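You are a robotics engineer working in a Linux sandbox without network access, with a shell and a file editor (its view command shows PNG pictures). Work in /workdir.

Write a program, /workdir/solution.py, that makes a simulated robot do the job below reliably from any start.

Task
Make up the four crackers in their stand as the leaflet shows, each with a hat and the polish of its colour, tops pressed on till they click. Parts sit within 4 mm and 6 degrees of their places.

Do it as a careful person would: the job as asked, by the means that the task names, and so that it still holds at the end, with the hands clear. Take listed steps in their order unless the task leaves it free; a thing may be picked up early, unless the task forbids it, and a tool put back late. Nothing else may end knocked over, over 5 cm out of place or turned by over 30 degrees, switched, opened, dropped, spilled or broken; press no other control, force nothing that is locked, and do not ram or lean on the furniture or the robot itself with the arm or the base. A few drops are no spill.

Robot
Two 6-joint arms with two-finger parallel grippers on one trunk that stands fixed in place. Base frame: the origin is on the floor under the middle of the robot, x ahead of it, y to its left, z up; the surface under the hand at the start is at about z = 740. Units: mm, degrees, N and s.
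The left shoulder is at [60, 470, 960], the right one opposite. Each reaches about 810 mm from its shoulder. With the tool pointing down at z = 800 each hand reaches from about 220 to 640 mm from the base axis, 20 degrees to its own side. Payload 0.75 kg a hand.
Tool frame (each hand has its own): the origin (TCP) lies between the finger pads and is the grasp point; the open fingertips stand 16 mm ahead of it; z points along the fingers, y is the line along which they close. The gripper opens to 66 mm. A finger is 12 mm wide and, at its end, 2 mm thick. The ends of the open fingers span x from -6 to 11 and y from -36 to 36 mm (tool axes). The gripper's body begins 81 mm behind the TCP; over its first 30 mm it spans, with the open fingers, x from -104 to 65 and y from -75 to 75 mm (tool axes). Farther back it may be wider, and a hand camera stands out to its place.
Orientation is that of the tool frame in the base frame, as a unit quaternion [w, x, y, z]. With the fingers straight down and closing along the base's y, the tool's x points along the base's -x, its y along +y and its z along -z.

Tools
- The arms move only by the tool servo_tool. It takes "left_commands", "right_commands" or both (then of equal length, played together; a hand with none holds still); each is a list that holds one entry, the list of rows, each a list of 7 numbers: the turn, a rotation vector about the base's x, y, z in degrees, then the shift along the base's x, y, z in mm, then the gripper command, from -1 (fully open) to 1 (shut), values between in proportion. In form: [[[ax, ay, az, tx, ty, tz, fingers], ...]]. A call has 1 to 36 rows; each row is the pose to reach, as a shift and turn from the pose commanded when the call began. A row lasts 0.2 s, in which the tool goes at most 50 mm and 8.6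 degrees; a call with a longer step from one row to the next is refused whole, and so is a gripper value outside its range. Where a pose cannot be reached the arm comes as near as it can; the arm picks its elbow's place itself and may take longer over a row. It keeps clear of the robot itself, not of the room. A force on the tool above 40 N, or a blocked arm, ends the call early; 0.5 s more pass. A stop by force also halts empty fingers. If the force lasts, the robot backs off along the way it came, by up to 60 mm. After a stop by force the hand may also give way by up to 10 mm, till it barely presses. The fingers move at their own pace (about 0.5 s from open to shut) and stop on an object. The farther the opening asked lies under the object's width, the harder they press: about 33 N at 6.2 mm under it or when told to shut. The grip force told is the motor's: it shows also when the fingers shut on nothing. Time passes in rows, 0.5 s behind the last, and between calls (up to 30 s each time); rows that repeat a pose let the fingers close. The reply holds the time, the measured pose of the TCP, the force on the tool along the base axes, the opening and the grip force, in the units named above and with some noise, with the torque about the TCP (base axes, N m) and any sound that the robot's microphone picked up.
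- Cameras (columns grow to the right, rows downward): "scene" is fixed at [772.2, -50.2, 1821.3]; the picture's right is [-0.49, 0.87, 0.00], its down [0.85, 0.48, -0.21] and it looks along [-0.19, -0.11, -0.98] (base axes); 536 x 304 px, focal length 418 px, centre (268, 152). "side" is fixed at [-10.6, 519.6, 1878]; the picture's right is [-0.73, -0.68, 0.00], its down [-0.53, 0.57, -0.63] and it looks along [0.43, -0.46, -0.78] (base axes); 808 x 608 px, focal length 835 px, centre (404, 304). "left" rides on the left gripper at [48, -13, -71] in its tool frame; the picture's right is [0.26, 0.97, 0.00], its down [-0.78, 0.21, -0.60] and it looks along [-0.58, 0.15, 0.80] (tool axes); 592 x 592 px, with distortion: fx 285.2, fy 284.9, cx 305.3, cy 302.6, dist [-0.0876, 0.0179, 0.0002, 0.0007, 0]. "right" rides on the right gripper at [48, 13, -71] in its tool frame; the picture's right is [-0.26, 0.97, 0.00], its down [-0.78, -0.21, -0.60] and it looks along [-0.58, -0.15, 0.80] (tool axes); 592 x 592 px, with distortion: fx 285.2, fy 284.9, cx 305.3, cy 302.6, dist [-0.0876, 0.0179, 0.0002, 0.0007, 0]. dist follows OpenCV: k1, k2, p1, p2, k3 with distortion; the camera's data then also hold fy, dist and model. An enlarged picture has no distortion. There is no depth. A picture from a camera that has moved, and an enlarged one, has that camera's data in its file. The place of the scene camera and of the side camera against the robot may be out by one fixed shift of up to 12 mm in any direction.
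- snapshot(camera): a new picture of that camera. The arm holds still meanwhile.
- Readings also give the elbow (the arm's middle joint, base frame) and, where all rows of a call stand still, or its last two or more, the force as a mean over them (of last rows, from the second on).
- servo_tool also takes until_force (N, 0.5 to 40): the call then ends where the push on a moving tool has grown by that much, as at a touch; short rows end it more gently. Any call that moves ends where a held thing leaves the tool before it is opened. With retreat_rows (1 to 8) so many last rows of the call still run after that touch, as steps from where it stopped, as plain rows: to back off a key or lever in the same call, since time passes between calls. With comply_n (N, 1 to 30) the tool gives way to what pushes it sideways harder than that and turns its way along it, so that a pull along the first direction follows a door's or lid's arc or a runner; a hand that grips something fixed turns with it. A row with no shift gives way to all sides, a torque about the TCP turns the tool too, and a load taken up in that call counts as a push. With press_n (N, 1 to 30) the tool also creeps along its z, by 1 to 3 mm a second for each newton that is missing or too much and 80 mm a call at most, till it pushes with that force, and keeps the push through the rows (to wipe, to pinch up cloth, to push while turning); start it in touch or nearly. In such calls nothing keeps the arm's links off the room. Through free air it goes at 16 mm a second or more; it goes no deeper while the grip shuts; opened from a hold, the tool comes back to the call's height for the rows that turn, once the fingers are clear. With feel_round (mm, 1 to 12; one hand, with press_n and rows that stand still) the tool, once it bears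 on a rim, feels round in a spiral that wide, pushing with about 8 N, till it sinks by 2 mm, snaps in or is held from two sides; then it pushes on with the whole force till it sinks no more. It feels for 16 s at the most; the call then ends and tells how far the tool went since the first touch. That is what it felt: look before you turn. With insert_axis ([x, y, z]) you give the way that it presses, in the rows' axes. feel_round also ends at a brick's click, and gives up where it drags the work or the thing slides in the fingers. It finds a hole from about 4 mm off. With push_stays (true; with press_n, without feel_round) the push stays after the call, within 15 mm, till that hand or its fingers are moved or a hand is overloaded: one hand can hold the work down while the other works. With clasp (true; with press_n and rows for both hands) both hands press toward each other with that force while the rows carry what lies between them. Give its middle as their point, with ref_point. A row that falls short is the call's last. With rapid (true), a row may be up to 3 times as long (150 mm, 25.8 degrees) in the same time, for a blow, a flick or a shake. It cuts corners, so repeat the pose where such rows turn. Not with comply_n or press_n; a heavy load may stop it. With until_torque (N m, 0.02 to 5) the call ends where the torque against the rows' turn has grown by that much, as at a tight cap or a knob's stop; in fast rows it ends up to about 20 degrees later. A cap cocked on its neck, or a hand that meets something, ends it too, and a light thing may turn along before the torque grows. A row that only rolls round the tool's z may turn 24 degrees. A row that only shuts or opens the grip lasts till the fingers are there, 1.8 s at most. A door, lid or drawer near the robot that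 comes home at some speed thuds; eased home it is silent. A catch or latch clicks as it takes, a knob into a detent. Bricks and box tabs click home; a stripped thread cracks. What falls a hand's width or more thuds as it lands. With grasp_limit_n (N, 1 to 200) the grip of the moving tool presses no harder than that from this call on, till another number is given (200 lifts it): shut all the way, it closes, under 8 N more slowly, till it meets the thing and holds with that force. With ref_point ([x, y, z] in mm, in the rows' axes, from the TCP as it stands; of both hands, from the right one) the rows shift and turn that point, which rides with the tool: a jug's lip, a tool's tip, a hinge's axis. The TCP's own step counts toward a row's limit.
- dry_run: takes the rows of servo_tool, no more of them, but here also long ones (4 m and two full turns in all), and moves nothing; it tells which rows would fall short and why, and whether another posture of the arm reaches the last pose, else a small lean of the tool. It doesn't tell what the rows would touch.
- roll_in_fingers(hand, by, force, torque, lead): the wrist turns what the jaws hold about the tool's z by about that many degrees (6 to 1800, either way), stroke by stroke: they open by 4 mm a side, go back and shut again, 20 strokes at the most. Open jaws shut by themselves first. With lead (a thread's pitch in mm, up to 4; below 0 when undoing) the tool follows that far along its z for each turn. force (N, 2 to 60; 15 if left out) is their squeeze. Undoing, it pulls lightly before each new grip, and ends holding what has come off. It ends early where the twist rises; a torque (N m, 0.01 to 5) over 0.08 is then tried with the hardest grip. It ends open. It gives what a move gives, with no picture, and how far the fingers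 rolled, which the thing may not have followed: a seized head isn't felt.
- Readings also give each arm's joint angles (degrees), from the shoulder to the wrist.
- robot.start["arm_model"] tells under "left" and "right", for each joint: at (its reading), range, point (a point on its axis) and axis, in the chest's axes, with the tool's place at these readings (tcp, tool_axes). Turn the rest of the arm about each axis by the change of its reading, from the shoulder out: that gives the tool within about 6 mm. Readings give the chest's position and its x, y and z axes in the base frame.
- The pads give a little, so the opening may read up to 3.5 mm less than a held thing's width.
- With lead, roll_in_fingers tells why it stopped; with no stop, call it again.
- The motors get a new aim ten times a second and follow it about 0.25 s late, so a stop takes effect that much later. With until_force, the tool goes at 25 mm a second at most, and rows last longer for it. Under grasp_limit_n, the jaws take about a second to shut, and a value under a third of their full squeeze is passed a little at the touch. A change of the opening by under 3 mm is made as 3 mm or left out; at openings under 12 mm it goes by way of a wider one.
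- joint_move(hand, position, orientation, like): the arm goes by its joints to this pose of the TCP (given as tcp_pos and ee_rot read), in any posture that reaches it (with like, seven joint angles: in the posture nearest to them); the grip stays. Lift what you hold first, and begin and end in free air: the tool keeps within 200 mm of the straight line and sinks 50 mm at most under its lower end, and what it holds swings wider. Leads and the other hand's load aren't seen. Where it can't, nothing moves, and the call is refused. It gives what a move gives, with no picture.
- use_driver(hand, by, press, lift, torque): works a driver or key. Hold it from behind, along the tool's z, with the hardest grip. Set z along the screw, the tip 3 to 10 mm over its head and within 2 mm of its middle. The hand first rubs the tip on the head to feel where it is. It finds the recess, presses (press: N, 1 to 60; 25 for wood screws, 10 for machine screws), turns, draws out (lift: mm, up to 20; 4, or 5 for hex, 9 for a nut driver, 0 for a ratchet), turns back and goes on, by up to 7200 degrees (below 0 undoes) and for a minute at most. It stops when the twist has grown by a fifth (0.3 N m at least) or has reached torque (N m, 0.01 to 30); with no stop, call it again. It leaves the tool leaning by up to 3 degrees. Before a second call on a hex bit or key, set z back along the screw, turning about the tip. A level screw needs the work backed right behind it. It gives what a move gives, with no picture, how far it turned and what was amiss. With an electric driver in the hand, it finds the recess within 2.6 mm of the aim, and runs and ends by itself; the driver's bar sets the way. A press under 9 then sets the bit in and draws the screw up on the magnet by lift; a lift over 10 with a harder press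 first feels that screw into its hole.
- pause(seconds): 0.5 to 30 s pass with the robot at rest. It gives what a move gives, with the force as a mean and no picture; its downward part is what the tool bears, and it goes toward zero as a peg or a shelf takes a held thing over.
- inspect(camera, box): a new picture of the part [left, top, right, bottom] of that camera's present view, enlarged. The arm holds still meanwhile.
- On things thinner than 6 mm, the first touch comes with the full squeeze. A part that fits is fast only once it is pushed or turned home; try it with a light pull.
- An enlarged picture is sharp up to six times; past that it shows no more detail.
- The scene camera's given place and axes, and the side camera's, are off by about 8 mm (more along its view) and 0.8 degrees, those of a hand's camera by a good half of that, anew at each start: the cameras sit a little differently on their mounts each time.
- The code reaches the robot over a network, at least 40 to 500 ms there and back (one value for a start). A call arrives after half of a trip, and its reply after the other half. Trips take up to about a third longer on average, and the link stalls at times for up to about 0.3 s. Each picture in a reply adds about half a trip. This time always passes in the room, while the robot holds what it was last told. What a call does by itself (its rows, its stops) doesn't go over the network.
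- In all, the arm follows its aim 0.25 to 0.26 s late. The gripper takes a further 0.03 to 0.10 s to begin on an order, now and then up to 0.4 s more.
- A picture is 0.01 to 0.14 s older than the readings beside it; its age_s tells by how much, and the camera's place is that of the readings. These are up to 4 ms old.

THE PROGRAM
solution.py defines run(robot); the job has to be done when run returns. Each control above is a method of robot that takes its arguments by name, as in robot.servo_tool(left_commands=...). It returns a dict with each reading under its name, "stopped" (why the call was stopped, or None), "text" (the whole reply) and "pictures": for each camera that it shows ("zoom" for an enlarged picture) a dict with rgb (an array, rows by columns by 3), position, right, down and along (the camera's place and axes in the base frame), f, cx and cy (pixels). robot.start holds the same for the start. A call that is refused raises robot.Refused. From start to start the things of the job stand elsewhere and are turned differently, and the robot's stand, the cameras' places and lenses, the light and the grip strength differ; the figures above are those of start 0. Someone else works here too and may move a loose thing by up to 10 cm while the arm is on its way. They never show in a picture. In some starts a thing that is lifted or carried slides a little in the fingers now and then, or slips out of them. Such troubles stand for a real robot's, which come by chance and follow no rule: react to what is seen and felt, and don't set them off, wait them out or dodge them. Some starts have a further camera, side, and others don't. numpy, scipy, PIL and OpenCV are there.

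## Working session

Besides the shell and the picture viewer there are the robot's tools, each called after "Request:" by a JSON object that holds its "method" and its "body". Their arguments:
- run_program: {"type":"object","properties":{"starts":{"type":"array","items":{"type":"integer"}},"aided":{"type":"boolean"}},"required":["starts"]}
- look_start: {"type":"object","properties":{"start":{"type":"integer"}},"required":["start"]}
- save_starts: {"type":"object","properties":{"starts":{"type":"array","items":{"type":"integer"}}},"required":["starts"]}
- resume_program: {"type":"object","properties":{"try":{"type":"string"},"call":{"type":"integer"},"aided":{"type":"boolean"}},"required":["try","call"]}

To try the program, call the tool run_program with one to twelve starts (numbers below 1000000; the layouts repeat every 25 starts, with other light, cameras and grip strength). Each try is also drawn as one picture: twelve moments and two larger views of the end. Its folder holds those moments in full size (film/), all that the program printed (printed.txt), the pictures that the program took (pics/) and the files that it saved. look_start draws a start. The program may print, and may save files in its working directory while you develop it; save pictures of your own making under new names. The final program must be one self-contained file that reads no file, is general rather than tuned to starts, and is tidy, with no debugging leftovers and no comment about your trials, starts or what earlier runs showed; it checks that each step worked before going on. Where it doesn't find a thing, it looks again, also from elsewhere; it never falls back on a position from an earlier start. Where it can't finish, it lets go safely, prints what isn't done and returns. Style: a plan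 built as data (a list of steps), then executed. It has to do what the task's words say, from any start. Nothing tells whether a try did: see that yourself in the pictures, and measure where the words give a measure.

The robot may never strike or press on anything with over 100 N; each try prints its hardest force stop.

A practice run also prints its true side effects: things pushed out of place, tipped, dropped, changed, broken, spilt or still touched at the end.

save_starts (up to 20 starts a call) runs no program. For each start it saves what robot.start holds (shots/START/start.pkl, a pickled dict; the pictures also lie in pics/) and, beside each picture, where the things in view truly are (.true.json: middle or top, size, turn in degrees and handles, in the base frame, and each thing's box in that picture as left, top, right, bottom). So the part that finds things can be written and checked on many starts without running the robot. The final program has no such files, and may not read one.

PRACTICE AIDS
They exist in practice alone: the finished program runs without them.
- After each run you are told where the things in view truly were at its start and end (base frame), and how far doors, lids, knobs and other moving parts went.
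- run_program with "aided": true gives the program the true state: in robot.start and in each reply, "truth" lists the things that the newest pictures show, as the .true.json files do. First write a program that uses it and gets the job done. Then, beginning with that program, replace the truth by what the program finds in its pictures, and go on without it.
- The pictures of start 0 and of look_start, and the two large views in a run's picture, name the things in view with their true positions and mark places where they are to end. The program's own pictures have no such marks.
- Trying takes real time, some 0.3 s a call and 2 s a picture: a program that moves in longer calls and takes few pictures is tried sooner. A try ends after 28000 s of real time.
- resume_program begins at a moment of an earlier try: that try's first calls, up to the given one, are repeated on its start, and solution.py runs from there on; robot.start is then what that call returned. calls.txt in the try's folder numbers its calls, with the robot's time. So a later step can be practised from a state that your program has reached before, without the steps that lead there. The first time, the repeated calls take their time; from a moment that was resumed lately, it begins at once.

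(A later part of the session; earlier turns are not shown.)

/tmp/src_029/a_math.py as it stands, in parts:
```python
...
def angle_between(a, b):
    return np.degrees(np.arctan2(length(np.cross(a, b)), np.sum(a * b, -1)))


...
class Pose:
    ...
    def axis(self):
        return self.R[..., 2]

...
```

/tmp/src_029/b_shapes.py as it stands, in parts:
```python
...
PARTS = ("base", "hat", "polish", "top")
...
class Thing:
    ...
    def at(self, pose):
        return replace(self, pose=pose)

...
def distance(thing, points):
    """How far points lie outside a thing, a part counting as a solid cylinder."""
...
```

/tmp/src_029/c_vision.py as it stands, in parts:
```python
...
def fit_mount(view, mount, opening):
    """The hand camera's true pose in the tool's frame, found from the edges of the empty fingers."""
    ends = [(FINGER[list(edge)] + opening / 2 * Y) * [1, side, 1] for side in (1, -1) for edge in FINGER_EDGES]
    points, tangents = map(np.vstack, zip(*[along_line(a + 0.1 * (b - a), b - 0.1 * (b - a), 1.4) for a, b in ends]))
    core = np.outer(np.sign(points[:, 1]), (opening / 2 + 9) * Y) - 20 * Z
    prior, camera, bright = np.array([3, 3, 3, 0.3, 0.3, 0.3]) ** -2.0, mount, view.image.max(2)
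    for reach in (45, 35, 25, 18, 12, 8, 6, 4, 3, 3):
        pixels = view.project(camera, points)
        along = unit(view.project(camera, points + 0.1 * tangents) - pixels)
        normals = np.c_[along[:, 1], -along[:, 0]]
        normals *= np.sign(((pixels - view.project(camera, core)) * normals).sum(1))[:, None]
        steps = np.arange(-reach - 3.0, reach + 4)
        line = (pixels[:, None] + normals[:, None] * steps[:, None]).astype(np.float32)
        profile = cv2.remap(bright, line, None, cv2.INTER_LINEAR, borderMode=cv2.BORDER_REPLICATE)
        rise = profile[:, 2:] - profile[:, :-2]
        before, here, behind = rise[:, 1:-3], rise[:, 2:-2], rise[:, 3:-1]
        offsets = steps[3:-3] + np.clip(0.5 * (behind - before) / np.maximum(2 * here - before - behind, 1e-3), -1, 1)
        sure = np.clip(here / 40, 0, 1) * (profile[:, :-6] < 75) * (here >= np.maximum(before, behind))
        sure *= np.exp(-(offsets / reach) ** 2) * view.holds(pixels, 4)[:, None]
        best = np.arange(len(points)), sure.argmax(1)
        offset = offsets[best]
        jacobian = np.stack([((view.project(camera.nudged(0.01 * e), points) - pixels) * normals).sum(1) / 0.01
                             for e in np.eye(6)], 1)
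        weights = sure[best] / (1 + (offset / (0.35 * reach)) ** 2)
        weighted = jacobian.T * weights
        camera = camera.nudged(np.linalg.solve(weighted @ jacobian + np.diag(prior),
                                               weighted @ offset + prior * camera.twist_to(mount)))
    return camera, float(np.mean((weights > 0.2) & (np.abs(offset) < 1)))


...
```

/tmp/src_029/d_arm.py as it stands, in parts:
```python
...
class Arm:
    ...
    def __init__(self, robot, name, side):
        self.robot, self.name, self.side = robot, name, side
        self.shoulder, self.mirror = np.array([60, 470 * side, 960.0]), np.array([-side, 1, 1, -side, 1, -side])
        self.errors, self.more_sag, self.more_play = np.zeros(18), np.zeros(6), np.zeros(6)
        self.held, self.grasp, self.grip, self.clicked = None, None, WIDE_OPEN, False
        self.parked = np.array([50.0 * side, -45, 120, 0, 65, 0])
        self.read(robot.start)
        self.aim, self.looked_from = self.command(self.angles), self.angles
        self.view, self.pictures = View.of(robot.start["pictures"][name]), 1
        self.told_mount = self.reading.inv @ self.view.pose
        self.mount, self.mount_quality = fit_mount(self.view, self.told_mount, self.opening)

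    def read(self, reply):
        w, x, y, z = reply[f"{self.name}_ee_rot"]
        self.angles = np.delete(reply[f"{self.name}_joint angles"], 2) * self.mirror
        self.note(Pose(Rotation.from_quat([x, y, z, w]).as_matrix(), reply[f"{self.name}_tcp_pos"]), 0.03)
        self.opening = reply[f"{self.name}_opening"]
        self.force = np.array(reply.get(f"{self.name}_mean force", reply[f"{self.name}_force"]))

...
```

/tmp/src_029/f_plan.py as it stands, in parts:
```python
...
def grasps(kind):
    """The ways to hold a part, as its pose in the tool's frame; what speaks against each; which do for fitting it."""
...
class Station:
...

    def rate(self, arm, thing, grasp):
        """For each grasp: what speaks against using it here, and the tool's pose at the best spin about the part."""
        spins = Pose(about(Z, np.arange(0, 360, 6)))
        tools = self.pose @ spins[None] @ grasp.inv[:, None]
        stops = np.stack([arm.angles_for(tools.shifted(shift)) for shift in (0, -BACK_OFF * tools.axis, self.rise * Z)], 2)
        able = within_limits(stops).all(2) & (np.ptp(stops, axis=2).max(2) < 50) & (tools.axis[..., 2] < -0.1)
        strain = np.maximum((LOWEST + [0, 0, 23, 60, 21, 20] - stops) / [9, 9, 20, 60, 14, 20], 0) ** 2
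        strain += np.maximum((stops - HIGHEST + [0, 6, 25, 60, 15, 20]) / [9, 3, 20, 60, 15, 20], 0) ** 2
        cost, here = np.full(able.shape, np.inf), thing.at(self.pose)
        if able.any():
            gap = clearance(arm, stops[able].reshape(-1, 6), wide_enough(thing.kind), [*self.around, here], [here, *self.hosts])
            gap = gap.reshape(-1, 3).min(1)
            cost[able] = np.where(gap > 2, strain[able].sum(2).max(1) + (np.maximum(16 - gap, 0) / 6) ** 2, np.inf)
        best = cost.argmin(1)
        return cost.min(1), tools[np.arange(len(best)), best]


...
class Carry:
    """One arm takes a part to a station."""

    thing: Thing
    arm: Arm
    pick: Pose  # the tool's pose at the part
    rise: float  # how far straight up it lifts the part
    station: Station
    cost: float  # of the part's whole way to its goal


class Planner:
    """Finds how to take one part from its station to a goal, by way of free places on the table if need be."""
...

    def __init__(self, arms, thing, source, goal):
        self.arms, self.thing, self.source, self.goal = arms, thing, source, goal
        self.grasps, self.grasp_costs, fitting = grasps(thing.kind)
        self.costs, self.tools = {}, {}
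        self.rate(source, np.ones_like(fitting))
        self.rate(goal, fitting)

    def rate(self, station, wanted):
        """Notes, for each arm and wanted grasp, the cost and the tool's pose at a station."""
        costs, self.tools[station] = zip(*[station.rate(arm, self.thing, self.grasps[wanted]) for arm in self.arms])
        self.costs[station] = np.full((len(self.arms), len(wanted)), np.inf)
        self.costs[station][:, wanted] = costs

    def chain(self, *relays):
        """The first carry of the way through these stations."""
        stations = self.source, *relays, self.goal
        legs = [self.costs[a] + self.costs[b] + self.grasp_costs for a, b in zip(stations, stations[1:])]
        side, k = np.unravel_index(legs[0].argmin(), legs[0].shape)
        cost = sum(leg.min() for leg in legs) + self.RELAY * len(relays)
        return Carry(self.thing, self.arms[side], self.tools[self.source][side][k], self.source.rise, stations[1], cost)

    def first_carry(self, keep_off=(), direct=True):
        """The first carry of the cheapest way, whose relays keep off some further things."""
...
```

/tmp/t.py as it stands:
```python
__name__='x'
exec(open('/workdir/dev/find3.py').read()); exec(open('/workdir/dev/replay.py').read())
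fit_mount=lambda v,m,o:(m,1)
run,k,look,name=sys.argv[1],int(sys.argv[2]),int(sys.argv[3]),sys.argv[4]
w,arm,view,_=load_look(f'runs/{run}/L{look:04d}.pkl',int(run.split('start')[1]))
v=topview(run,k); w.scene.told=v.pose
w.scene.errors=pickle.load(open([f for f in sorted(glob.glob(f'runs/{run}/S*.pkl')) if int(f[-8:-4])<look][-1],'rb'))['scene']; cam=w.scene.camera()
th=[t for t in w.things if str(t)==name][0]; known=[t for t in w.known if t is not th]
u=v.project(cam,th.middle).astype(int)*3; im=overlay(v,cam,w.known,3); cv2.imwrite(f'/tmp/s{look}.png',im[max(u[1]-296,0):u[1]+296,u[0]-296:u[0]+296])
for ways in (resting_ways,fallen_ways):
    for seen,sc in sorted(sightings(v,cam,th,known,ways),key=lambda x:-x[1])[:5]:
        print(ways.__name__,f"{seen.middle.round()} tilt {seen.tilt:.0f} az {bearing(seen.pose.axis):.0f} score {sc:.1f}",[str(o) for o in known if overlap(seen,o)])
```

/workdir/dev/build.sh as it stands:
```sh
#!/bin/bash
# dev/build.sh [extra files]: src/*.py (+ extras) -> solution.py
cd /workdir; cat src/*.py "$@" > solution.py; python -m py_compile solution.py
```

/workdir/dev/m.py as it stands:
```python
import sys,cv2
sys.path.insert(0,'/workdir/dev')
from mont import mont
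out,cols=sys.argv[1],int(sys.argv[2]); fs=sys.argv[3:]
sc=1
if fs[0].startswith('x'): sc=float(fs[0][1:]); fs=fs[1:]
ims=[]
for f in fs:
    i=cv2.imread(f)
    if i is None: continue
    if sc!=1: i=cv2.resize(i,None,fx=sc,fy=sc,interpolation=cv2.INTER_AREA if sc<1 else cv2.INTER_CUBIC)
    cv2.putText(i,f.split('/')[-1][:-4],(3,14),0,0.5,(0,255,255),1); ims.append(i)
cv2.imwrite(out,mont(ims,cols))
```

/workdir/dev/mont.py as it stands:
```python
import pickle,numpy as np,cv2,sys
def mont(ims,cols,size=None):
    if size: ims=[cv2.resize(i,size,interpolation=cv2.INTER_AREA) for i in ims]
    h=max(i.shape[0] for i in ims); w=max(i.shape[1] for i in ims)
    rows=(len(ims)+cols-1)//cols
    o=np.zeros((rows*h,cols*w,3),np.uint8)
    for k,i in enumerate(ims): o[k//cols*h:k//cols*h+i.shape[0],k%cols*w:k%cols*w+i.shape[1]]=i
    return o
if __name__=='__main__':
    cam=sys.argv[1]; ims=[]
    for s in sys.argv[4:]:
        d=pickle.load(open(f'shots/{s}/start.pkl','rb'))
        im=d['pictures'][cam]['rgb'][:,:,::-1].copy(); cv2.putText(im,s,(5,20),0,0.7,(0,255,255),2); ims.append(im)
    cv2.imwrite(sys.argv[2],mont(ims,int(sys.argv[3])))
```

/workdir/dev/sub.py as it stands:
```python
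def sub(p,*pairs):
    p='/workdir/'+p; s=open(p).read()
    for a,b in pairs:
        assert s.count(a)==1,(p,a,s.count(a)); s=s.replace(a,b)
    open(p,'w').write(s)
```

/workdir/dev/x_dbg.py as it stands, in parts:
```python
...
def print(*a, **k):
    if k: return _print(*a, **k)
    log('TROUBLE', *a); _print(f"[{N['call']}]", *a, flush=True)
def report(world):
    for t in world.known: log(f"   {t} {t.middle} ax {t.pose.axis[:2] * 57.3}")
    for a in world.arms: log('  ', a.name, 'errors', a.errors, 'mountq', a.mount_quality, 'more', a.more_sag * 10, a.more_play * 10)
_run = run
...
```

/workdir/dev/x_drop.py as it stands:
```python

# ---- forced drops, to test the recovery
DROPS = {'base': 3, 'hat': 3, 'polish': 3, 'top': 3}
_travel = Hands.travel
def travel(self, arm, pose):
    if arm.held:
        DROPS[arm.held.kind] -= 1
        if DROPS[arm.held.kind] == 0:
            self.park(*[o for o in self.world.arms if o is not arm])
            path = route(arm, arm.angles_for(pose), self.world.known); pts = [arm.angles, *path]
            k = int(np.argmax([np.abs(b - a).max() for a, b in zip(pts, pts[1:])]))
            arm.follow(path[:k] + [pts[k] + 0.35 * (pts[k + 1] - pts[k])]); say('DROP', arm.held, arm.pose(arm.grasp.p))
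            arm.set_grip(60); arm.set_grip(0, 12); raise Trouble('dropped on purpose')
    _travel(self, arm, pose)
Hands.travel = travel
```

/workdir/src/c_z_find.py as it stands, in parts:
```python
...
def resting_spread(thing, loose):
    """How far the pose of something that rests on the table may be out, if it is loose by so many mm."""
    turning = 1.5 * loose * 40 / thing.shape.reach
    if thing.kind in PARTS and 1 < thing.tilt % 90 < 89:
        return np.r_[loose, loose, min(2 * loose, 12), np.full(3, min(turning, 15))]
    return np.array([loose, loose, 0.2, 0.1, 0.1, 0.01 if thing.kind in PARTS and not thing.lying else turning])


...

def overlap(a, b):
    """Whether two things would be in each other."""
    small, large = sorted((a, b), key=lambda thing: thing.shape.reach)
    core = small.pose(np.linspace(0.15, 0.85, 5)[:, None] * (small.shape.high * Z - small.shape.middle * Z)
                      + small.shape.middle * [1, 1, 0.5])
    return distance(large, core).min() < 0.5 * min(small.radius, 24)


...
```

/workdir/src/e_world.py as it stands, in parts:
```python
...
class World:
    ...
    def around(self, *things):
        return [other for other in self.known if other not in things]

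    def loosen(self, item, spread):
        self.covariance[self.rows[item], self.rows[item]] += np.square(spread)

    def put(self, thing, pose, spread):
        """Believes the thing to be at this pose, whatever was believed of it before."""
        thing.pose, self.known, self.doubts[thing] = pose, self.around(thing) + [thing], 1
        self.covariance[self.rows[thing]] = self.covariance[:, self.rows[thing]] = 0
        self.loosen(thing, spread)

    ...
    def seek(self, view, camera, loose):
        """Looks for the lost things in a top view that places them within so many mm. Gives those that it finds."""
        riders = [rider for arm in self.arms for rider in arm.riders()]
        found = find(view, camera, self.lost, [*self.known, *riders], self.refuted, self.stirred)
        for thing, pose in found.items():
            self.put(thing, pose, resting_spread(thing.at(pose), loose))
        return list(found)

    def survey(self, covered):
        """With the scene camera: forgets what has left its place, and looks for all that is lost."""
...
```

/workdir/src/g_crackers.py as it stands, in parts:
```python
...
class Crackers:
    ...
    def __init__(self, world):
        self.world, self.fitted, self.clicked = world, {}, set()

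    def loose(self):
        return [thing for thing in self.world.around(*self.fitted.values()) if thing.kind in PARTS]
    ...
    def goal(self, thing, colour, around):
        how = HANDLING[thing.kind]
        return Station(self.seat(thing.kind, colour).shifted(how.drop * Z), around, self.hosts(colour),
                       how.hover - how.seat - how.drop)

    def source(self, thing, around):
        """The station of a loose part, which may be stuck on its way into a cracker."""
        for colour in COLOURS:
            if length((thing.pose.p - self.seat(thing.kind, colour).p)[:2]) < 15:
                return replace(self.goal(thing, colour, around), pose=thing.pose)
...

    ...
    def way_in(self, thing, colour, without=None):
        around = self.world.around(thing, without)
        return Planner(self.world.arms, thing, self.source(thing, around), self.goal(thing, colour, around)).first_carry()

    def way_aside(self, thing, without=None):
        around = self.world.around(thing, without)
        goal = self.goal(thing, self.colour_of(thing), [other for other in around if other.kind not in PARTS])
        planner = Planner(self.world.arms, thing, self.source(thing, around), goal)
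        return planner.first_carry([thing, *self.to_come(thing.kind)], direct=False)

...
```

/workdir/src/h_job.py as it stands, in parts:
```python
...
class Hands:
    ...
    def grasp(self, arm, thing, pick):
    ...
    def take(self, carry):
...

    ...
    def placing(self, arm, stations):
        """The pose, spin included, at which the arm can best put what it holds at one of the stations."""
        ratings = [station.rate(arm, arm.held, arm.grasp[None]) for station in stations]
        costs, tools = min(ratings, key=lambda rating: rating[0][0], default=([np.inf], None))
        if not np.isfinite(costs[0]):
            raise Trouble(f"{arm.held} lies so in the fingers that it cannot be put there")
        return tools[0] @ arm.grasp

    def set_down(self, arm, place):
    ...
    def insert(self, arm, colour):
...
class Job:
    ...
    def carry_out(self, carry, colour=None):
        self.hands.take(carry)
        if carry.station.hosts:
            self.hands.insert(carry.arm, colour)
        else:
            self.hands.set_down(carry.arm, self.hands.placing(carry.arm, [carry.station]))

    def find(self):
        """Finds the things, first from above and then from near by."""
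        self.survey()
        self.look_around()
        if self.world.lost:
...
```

```bash
cd /workdir && sed -n '/^\[42[0-9]\] take/,/^\[439\]/p' runs/031_start104/log.txt | cut -c1-220 | head -30; echo; sed -n '/^\[45[0-9]\] take/,/^\[473\]/p' runs/031_start141/log.txt | cut -c1-220 | head -30; echo; grep -E "^\[(53[0-9]|61[0-9]|62[0-4])\]" runs/031_start133/log.txt | cut -c1-260
```

```text
[428] take gold polish [495.4   0.9 751. ] left tilt 83 bite 58 cost 10.4 to [580.2 -94.6 817.6] t=1116
[428]    route r 0.1s [-50. -45. 120.   0.  65.   0.]
[429]    route l 0.2s [ -44.   36.   69.   -2.   64. -100.] [ -44.   58.   44.   -2.   64. -100.]
[431]    look l 0.2s jump [ 0.9  0.2 -0. ] gop:62 | gop moved [0.5 1.3 0.2] at [477.8 -27.2 750.8] ax [30.2 48.7]
[432]    move l by [  2.3  -7.8 -25.6] miss [0.7 0.1 0.8] F [-6.2  7.  -0.2] op 33.0
[433]    look l 0.2s jump [ 1.2 -0.5  0.6] gop:58 | gop moved [0.1 1.3 0.5] at [477.8 -27.2 750.8] ax [30.1 48.8]
[434]    move l by [  1.1  -5.6 -28.7] miss [-0.3 -0.5  1. ] F [-7.5  6.8  0.8] op 33.1
[435]    look l 0.2s jump [0.7 0.1 0.3] gop:54 | gop moved [0.4 0.5 0.2] at [477.9 -27.2 750.8] ax [30.1 48.8]
[436]    grip 0 12 -> 13.5 ff 9.5
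[437]    move l by [ 0.  0. 35.] miss [-0.1 -0.3 -2.7] F [-1.4  1.2 -3.2] op 13.5
[438]    look l 0.2s jump [0.5 0.3 0.7] gop:60 | grasp d [ 0.3 -0.4 -2.5 -0.   3.8  0.3] end [478.2 -27.2 786.5]
[438] enter gold polish gold 0 t=1136
[438] TROUBLE fit the polish of the gold cracker: gold polish lies so in the fingers that it cannot be put there
[438] recover  t=1136
[440]    step [0. 0. 0. 0. 0. 0.] by [0. 0. 0.] miss [ 0.3 -0.5  0.6] dq miss [ 0.02 -0.03 -0.01 -0.11 -0.1   0.01] F [ 2.8 -3.7 -0.1]
[441]    look l 0.2s jump [0.5 0.3 0.1] gop:61 | grasp d [-0.  -0.   0.2 -0.  -0.6  0. ] end [478.8 -28.1 788.3]
[443]    step [0. 0. 0. 0. 0. 0.] by [0. 0. 0.] miss [-0.1  0.1  0. ] dq miss [-0.01 -0.04  0.02  0.01  0.    0.01] F [ 0.3 -0.7  0.9]
[443]    route l 0.3s [ -45.   38.   58.   -2.   68. -100.] [ 50. -45. 120.   0.  65.   0.]
[451] survey 1s lost []
[451] set_down [398.  45. 751.] [-1. -0. -0.] t=1155
[451]    route l 0.3s [-59.  31.  77.   7.  58. 119.] [-59.  43.  77.   7.  58. 119.]
[454]    look l 0.1s jump [ 0.1  1.  -0. ] gop:59 | grasp d [-0.1 -0.3 -0.7 -0.   1.3 -0.4] end [396.5  47.4 783.8]
[455]    move l by [  1.7  -1.7 -17.6] miss [ 1.1 -0.6 -0.2] F [-2.3  3.6  0.8] op 13.5
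[456]    look l 0.1s jump [0.3 0.5 0.2] gop:59 | grasp d [ 0.  -0.1 -0.3  0.   0.3 -0. ] end [399.4  44.9 765.4]
[457]    move l by [ -1.3   0.  -15.5] miss [ 1.9 -2.6  2.2] F [-1.1  3.7  2.3] op 13.5
[458]    grip 33 200 -> 33.4 ff 0.1
[459]    move l by [-2.2 -0.1 57.6] miss [-1.2  0.3 -3.3] F [-0.3  1.2 -2.1] op 33.4
[460]    look l 0.1s jump [0.  1.1 1.3] gop:77 | gop moved [1.8 3.2 1.4] at [399.8  42.7 750.9] ax [-57.3   0.6]
[460] tour [] t=1175
[460] hover  t=1175


[530]    step [0.   1.75 0.   0.   0.   0.  ] by [ -2.8  -0.9 -16.1] miss [1.5 0.3 2.1] dq miss [-0.04 -0.29  0.11  0.05 -0.35 -0.02] F [ 0.1 -0.2  0.8]
[531]    look r 0.3s jump [-0.  -0.1 -1. ] blp:64 | grasp d [ 0.1  0.3 -1.9 -0.2 -1.   0.2] end [ 570.9 -314.6  858.1]
[531]    off polish along 0.3 across 0.7 over mouth -4.0 tilt 1.3
[532]    wiggle moved [-0.8 -1.5 -5.4] F [-5.  -1.7 -0.3]
[533]    look r 0.9s jump [ 0.2 -0.2  0.3] blp:51 | grasp d [-2.7  0.2 -2.9  0.2 -5.   0. ] end [ 570.6 -319.1  856. ]
[533]    off polish along 4.3 across 1.7 over mouth -6.1 tilt 6.6
[534]    move r by [ -2.2  -2.  -37.9] miss [-1.8 -1.1 -2.9] F [ 6.   1.7 -0.2] op 13.4
[535]    look r 2.3s jump [ 0.1 -0.2  0.3] blp:100 grt:28 | grasp d [0. 0. 0. 0. 0. 0.] end [ 568.2 -315.6  815.4]
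[535]    off polish along 2.7 across -2.3 over mouth -46.5 tilt 0.4
[536]    grip 33 200 -> 33.4 ff 0.0
[537]    move r by [ 0.4 -4.3 54.5] miss [ 0.2 -0.1 -2.1] F [-0.4  0.5 -2.3] op 33.4
[538]    look r 0.5s jump [ 0.1 -0.1  0.3] blp:12 | blp moved [0.3 0.1 0.3] at [ 571.5 -313.8  813.8] ax [-0.2  0.1]
[538] seated blue polish None
[538] TROUBLE fit the polish of the blue cracker: blue polish does not show in its place
[538] recover  t=1280
[610]    wiggle moved [-0.1  0.9 -1.1] F [0.3 0.6 3.6]
[611]    look r 0.3s jump [0.7 0.1 0.8] grt:59 | grasp d [-0.2 -0.2  0.3  0.2 -0.8 -0.5] end [ 568.7 -151.2  849.4]
[611]    off top along -0.2 across 2.0 over mouth -0.2 tilt 2.7
[612]    move r by [ 0.  0. 50.] miss [-0.8  1.3 -2.5] F [ 1.3  1.6 -2.9] op 47.2
[613]    look r 0.2s jump [ 0.8 -0.3  0.6] grt:65 | grasp d [-0.1  0.2 -0.1  0.   0.1  0.1] end [ 568.4 -150.2  897.5]
[613]    off top along -0.7 across 3.0 over mouth 47.9 tilt 2.6
[613] enter green top green 0 t=1459
[613]    route r 0.4s [  45.   29.  100. -116.   50.  142.] [  45.   28.  100. -114.   49.  142.] [  45.   33.  100. -114.   49.  142.]
[614] DROP green top [ 568.5 -149.8  911.8]
[615]    grip 60 200 -> 60.2 ff 0.2
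[616]    grip 0 12 -> 46.2 ff 10.6
[616] TROUBLE fit the top of the green cracker: dropped on purpose
[616] recover  t=1471
[620]    step [0. 0. 0. 0. 0. 0.] by [0. 0. 0.] miss [0.  0.1 0.2] dq miss [-0.   -0.02  0.   -0.01 -0.01  0.09] F [-0.4 -0.3 -0.6]
[621]    look r 4.1s jump [0.9 0.  0.4] grt:0 | grasp d [0. 0. 0. 0. 0. 0.] end [ 570.2 -148.5  917.6]
[621]    route r 0.4s [  45.   23.  110. -116.   50.  141.] [-50. -45. 120.   0.  65.   0.]
[622]    !! servo_tool stopped in row 8 (right hand): the held thing left the tool; the commanded pose is now the measured one {'heard': 'thud', 'stopped in row 8 (right hand)': 'the held thing left the tool; the commanded pose is now the measured one'} ['hear
[622] TROUBLE fit the top of the green cracker: the right arm was stopped: stopped in row 8 (right hand): the held thing left the tool; the commanded pose is now the measured one
[622] recover  t=1510
```

```bash
cd /workdir && cp -r src dev/src_031 && PYTHONPATH=dev python - <<'E'
from sub import sub
sub('src/f_plan.py',
('''    def rate(self, arm, thing, grasp):
        """For each grasp: what speaks against using it here, and the tool's pose at the best spin about the part."""
''','''    def rate(self, arm, thing, grasp, most_tilt=84.2):
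        """For each grasp: what speaks against using it here, and the tool's pose at the best spin about the part."""
'''),
('''(tools.axis[..., 2] < -0.1)''','''(angle_between(tools.axis, -Z) < most_tilt)'''),
('''    arm: Arm
    pick: Pose  # the tool's pose at the part
''','''    arm: Arm
    grasp: int  # which of the part's grasps
    pick: Pose  # the tool's pose at the part
'''),
('''    def __init__(self, arms, thing, source, goal):
        self.arms, self.thing, self.source, self.goal = arms, thing, source, goal
        self.grasps, self.grasp_costs, fitting = grasps(thing.kind)
''','''    def __init__(self, arms, thing, source, goal, failed):
        self.arms, self.thing, self.source, self.goal = arms, thing, source, goal
        self.grasps, self.grasp_costs, fitting = grasps(thing.kind)
        for carry in failed:
            self.grasp_costs[carry.grasp] += 2.0 * (carry.thing is thing)
'''.replace('''        for carry in failed:
            self.grasp_costs[carry.grasp] += 2.0 * (carry.thing is thing)
''','''        np.add.at(self.grasp_costs, [carry.grasp for carry in failed if carry.thing is thing], 2.0)
''')),
('''Carry(self.thing, self.arms[side], self.tools''','''Carry(self.thing, self.arms[side], k, self.tools'''),
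)
sub('src/g_crackers.py',
('''        self.world, self.fitted, self.clicked = world, {}, set()
''','''        self.world, self.fitted, self.clicked = world, {}, set()
        self.failed = []  # the carries that have gone wrong; other grasps are preferred to theirs
'''),
('''        return Planner(self.world.arms, thing, self.source(thing, around), self.goal(thing, colour, around)).first_carry()
''','''        goal = self.goal(thing, colour, around)
        return Planner(self.world.arms, thing, self.source(thing, around), goal, self.failed).first_carry()
'''),
('''self.source(thing, around), goal)
''','''self.source(thing, around), goal, self.failed)
'''))
sub('src/h_job.py',
('''station.rate(arm, arm.held, arm.grasp[None]) for''','''station.rate(arm, arm.held, arm.grasp[None], most_tilt=100) for'''),
('''        self.hands.take(carry)
        if carry.station.hosts:
            self.hands.insert(carry.arm, colour)
        else:
            self.hands.set_down(carry.arm, self.hands.placing(carry.arm, [carry.station]))
''','''        self.hands.take(carry)
        try:
            if carry.station.hosts:
                self.hands.insert(carry.arm, colour)
            else:
                self.hands.set_down(carry.arm, self.hands.placing(carry.arm, [carry.station]))
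        except Trouble:
            self.crackers.failed.append(carry)
            raise
'''))
E
python - <<'E'
import numpy as np
a=np.zeros(5); np.add.at(a,[],2.0); print(a, np.__version__)
E
cat dev/find3.py | head -30; cat dev/replay.py; cat dev/plan2.py
```

```text
[0. 0. 0. 0. 0.] 2.3.5
# find3.py run... : rebuild the first top view of a run and run find on it
exec(open('/workdir/dev/lib.py').read())
def topview(run,first=0):
    fs=sorted(glob.glob(f'runs/{run}/pics/*_zoom.png'),key=lambda f:int(os.path.basename(f).split('_')[0])); no=[int(os.path.basename(f).split('_')[0]) for f in fs]
    groups=np.split(np.arange(len(fs)),np.flatnonzero(np.diff(no)>4)+1)
    return stitched([loadpng(fs[i]) for i in groups[first]],NEAR_CORNER,FAR_CORNER,1.3)
if __name__=='__main__':
    v=topview(sys.argv[1],int(sys.argv[2]) if len(sys.argv)>2 else 0); T=allthings(); f=find(v,v.pose,T,[],[],len(sys.argv)>3)
    K=[t.at(p) for t,p in f.items()]
    print('lost',[str(t) for t in T if t not in f])
    cv2.imwrite('/tmp/a.png',overlay(v,v.pose,K,1.2))
exec(open('/workdir/dev/lib.py').read())
def load_look(path, startno=0):
    state,pic=pickle.load(open(path,'rb')); st=pickle.loads(state)
    class R:
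        start=start(startno%40)
        def snapshot(self,camera): return {'pictures':{camera:pic}}
    w=World(R())
    for a,e in zip(w.arms,st['errors']): a.errors=e
    arm=[a for a in w.arms if a.name==st['arm']][0]
    arm.mount,arm.told_mount,arm.opening,arm.looked_from=Pose(*st['mount']),Pose(*st['told']),st['opening'],st['looked']
    w.covariance=st['cov']; w.doubts={t:0 for t in w.things}
    for t,(k,c,R_,p,kn) in zip(w.things,st['things']):
        t.pose=Pose(R_,p)
        if kn: w.known.append(t)
    if st['held']: arm.held,arm.grasp=w.things[st['held'][0]],Pose(*st['held'][1:])
    view=View.of(pic); reading=view.pose@arm.told_mount.inv
    arm.angles=joint_angles(reading.shifted(-arm.shoulder))
    arm.reading,arm.pictures=reading,1000
    return w,arm,view,[w.things[i] for i in st['focus']]
exec(open('/workdir/dev/lib.py').read())
off=float(sys.argv[1]); r=FakeRobot(0); w0=World(r)
def tiltof(c): return int(round(angle_between(c.pick.axis,-c.thing.pose.axis)))
for s in map(int,sys.argv[2:]):
    w=World.__new__(World); w.arms=w0.arms; T=layout(s); w.stand=[t for t in T if t.kind=='stand'][0]; w.known=w.things=T
    for a in w.arms: a.errors=np.zeros(18); a.errors[1]=off
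    class J: world=w; crackers=Crackers(w)
    C=J.crackers; t0=time.time(); out=[]; n=0; worst=0
    def do(c,colour=None):
        global n,worst; n+=1; t=c.thing; g=(c.pick.inv@t.pose); b=g.inv(BITE)
        if c.cost>9 or colour is None: out.append(f"{t.kind[0]}{COLOURS.get(t.colour,'')[:2]}{'*' if colour is None else ''}:{c.cost:.0f}{c.arm.name[0].upper()}{tiltof(c)}b{b[2]:.0f}{'s' if length(b[:2])>1 else ''}")
        t.pose=c.station.pose
        if c.station.hosts: t.pose=C.seat(t.kind,colour); C.fitted[t.kind,colour]=t
    for st in make_plan(J):
        try:
            if st.action=='free':
                for _ in range(10):
                    c=C.next_to_free()
                    if c is None: break
                    do(c)
            if st.action=='fit':
                for _ in range(6):
                    do(C.next_to_fit(*st.part),st.part[1])
                    if st.part in C.fitted: break
                else: out.append(f'LOOP({st})')
        except Trouble as e: out.append(f'FAIL({st}: {e})')
    print(s,'%.0fs'%(time.time()-t0),n,' '.join(out),flush=True)
```

```bash
cd /workdir && PYTHONPATH=dev python - <<'E'
from sub import sub
sub('src/c_z_find.py',
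('''def overlap(a, b):
    """Whether two things would be in each other."""
''','''def apart(a, b):
    """How far the axis of the smaller of two things is from the larger one, in its own radii."""
'''),
('''    return distance(large, core).min() < 0.5 * min(small.radius, 24)
''','''    return distance(large, core).min() / min(small.radius, 24)


def overlap(a, b):
    """Whether two things would be in each other. The stand fills its box only in part."""
    return apart(a, b) < (0 if b.kind == "stand" else 0.5)
'''))
E
dev/build.sh; sed -i 's/\[str(o) for o in known if overlap(seen,o)\]/[(str(o),round(apart(seen,o),2)) for o in known if apart(seen,o)<1.5]/' /tmp/t.py; cat dev/lib.py | head -20; (python /tmp/t.py 031_start141 6 636 "green top" & python /tmp/t.py 031_start133 1 122 "gold base" > /tmp/o2; wait; cat /tmp/o2)
```

```text
import glob,json,pickle,sys,time,os
for f in sorted(glob.glob('/workdir/src/*.py')): exec(compile(open(f).read(),f,'exec'))
sys.path.insert(0,'/workdir/dev'); from mont import mont
np.set_printoptions(precision=2,suppress=True,linewidth=200)
CN={v:k for k,v in COLOURS.items()}
def loadpng(png):
    p=json.load(open(png[:-4]+'.json')); p['rgb']=cv2.imread(png)[:,:,::-1].copy(); return View.of(p)
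def start(s): return pickle.load(open(f'/workdir/shots/{s}/start.pkl','rb'))
def mk(t):
    w=t['name'].split(); kind=w[-1]; c=CN.get(w[0],PINK if kind=='hat' else WOOD); H=SHAPES[kind].high[2]
    R=swing(Z,heading(t['yaw'])) if t['tilt']>45 else turn([0,0,t['yaw']]) if kind=='stand' else np.eye(3)
    return Thing(kind,c,Pose(R,np.array(t['centre'])-R[:,2]*H/2))
def truth(s):
    th={}
    for f in glob.glob(f'/workdir/shots/{s%25}/pics/*.true.json'):
        for t in json.load(open(f))['things']: th[(t['name'],tuple(t['centre']))]=t
    return [mk(th[k]) for k in sorted(th)]
def overlay(view,cam,things,sc=1,im=None,col=(0,255,255),others=()):
    if im is None:
        im=view.image.astype(np.uint8)[:,:,::-1].copy()
resting_ways [ 491. -259.  763.] tilt 90 az -20 score 11.1 [('the stand', np.float64(0.82)), ('blue base', np.float64(1.41)), ('blue top', np.float64(0.75))]
resting_ways [ 492. -259.  763.] tilt 90 az 160 score 3.4 [('the stand', np.float64(0.79)), ('blue base', np.float64(1.37)), ('blue top', np.float64(0.75))]
fallen_ways [ 460. -237.  797.] tilt 34 az 133 score 7.2 [('blue top', np.float64(1.38))]
fallen_ways [ 454. -233.  804.] tilt 164 az -105 score 6.2 []
fallen_ways [ 452. -232.  804.] tilt 163 az -90 score 6.2 []
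fallen_ways [ 458. -233.  805.] tilt 146 az -45 score 5.6 []
fallen_ways [ 447. -229.  803.] tilt 159 az -62 score 5.5 []
resting_ways [ 530. -261.  764.] tilt 90 az 12 score 3.8 [('the stand', np.float64(-0.42))]
fallen_ways [ 527. -254.  782.] tilt 56 az 29 score 11.0 [('the stand', np.float64(0.11))]
fallen_ways [ 524. -249.  792.] tilt 56 az 30 score 10.5 [('the stand', np.float64(0.42))]
fallen_ways [ 528. -253.  782.] tilt 103 az 7 score 4.7 [('the stand', np.float64(0.16))]
fallen_ways [ 490. -256.  796.] tilt 155 az -65 score 4.1 [('the stand', np.float64(1.08))]
fallen_ways [ 497. -254.  796.] tilt 156 az -83 score 3.1 [('the stand', np.float64(0.88))]
```

```bash
cd /workdir && PYTHONPATH=dev python - <<'E'
from sub import sub
sub('src/e_world.py',
('''            self.put(thing, pose, resting_spread(thing.at(pose), loose))
''','''            self.put(thing, pose, resting_spread(thing.at(pose), loose))
            if self.stirred and thing.kind in PARTS and any(apart(thing, other) < 1.1 for other in self.around(thing)):
                self.loosen(thing, [0, 0, 8, 8, 8, 0])  # it may lie partly on its neighbour
'''))
E
dev/build.sh; ls runs/031_start141/L06[3-5]*.pkl | xargs -n1 basename | tr '\n' ' '; ls runs/031_start133/L01[2-4]*.pkl | xargs -n1 basename | tr '\n' ' '
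```

```text
L0636.pkl L0638.pkl L0640.pkl L0642.pkl L0645.pkl L0647.pkl L0649.pkl L0651.pkl L0653.pkl L0655.pkl L0122.pkl L0124.pkl L0126.pkl L0128.pkl L0131.pkl L0133.pkl L0135.pkl L0137.pkl L0140.pkl L0142.pkl L0144.pkl L0147.pkl 
```

```bash
cd /workdir && (python dev/fall1.py 031_start141 6 "green top" 636 638 640 642 645 647 649 651 655 > /tmp/o1 2>&1 & python dev/fall1.py 031_start133 1 "gold base" 122 124 126 128 131 133 135 137 > /tmp/o2 2>&1; wait; cat /tmp/o1 /tmp/o2); python dev/m.py /tmp/a.png 2 /tmp/f655.png /tmp/f133.png
```

```text
survey 4s lost [] | green top [ 492. -259.  763.] tilt 86 d1
636 0s lost [] | green top [ 492. -259.  763.] tilt 86 d1
638 1s lost [] | green top [ 492. -259.  763.] tilt 86 d1
640 0s lost [] | green top [ 492. -259.  763.] tilt 86 d1
642 0s lost [] | green top [ 492. -259.  763.] tilt 86 d1
645 12s lost [] | green top [ 491. -257.  768.] tilt 86 d0
647 0s lost [] | green top [ 491. -257.  768.] tilt 86 d0
649 0s lost [] | green top [ 491. -257.  768.] tilt 86 d0
651 1s lost ['blue polish'] | green top [ 491. -257.  767.] tilt 86 d0
655 1s lost ['blue polish'] | green top [ 491. -257.  768.] tilt 86 d0
survey 5s lost [] | gold base [ 526. -251.  787.] tilt 56 d1
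122 1s lost [] | gold base [ 526. -251.  787.] tilt 56 d1
124 1s lost [] | gold base [ 526. -251.  787.] tilt 56 d1
126 0s lost [] | gold base [ 526. -251.  786.] tilt 56 d1
128 0s lost [] | gold base [ 526. -251.  786.] tilt 56 d1
131 1s lost [] | gold base [ 526. -251.  786.] tilt 56 d0
133 0s lost [] | gold base [ 526. -251.  786.] tilt 56 d0
135 1s lost [] | gold base [ 526. -251.  786.] tilt 56 d0
137 0s lost [] | gold base [ 526. -251.  786.] tilt 56 d0
```

View /tmp/a.png

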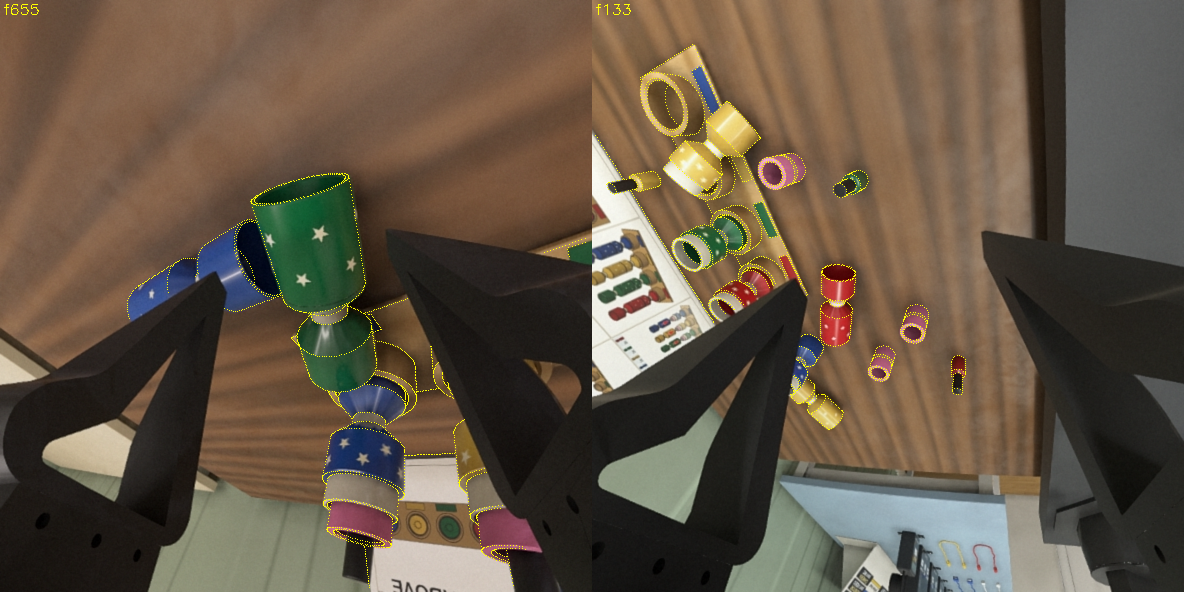

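```bash
cd /workdir && PYTHONPATH=dev python - <<'E'
from sub import sub
sub('src/c_vision.py',('''    return camera, float(np.mean((weights > 0.2) & (np.abs(offset) < 1)))
''','''    return camera
'''),
('''        weights = sure[best] / (1 + (offset / (0.35 * reach)) ** 2)
        weighted = jacobian.T * weights
''','''        weighted = jacobian.T * sure[best] / (1 + (offset / (0.35 * reach)) ** 2)
'''))
sub('src/d_arm.py',('self.mount, self.mount_quality = fit_mount','self.mount = fit_mount'))
sub('dev/x_dbg.py',(" 'mountq', a.mount_quality,",""))
E
sed -i 's/fit_mount=lambda v,m,o:(m,1)/fit_mount=lambda v,m,o:m/' dev/*.py /tmp/t.py; dev/build.sh
python - <<'E'
import ast,re,collections
s=open('/workdir/solution.py').read(); t=ast.parse(s)
defs=set()
for n in ast.walk(t):
    if isinstance(n,(ast.FunctionDef,ast.ClassDef)): defs.add(n.name)
    if isinstance(n,ast.Name) and isinstance(n.ctx,ast.Store): defs.add(n.id)
    if isinstance(n,ast.Attribute) and isinstance(n.ctx,ast.Store): defs.add(n.attr)
    if isinstance(n,ast.arg): defs.add(n.arg)
used=collections.Counter()
for n in ast.walk(t):
    if isinstance(n,ast.Name) and isinstance(n.ctx,ast.Load): used[n.id]+=1
    if isinstance(n,ast.Attribute) and isinstance(n.ctx,ast.Load): used[n.attr]+=1
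print([d for d in defs if not used[d] and not d.startswith('__')])
# unused locals / args per function
for f in ast.walk(t):
    if isinstance(f,ast.FunctionDef):
        st={n.id for n in ast.walk(f) if isinstance(n,ast.Name) and isinstance(n.ctx,ast.Store)}|{a.arg for a in f.args.args}
        ld={n.id for n in ast.walk(f) if isinstance(n,ast.Name) and isinstance(n.ctx,ast.Load)}
        if st-ld-{'_','self'}: print(f.name,st-ld-{'_','self'})
print(max(map(len,s.split('\n'))), len(s.split('\n')))
E
```

```text
['run', 'finish', '_', 'click', 'SPREAD']
edges {'eye'}
133 1886
```

```bash
cd /workdir && (python dev/plan2.py 0 1 5 7 9 > /tmp/o1 2>&1 & python dev/plan2.py 0 13 17 19 23 24 > /tmp/o2 2>&1; wait; cat /tmp/o1 /tmp/o2)
```

```text
1 76s 20 bgr*:5R55b95 tbl:12R62b102
5 81s 19 h*:5R40b41
7 62s 20 tre:14L90b14s
9 102s 21 bbl*:5R48b77 tgr*:10R100b36 tre:10L110b36
13 56s 17 
17 55s 18 
19 71s 19 tre:9L55b102
23 59s 21 
24 77s 22 
```

```bash
cd /workdir && dev/build.sh dev/x_dbg.py dev/x_drop.py
```

```text
(no output)
```

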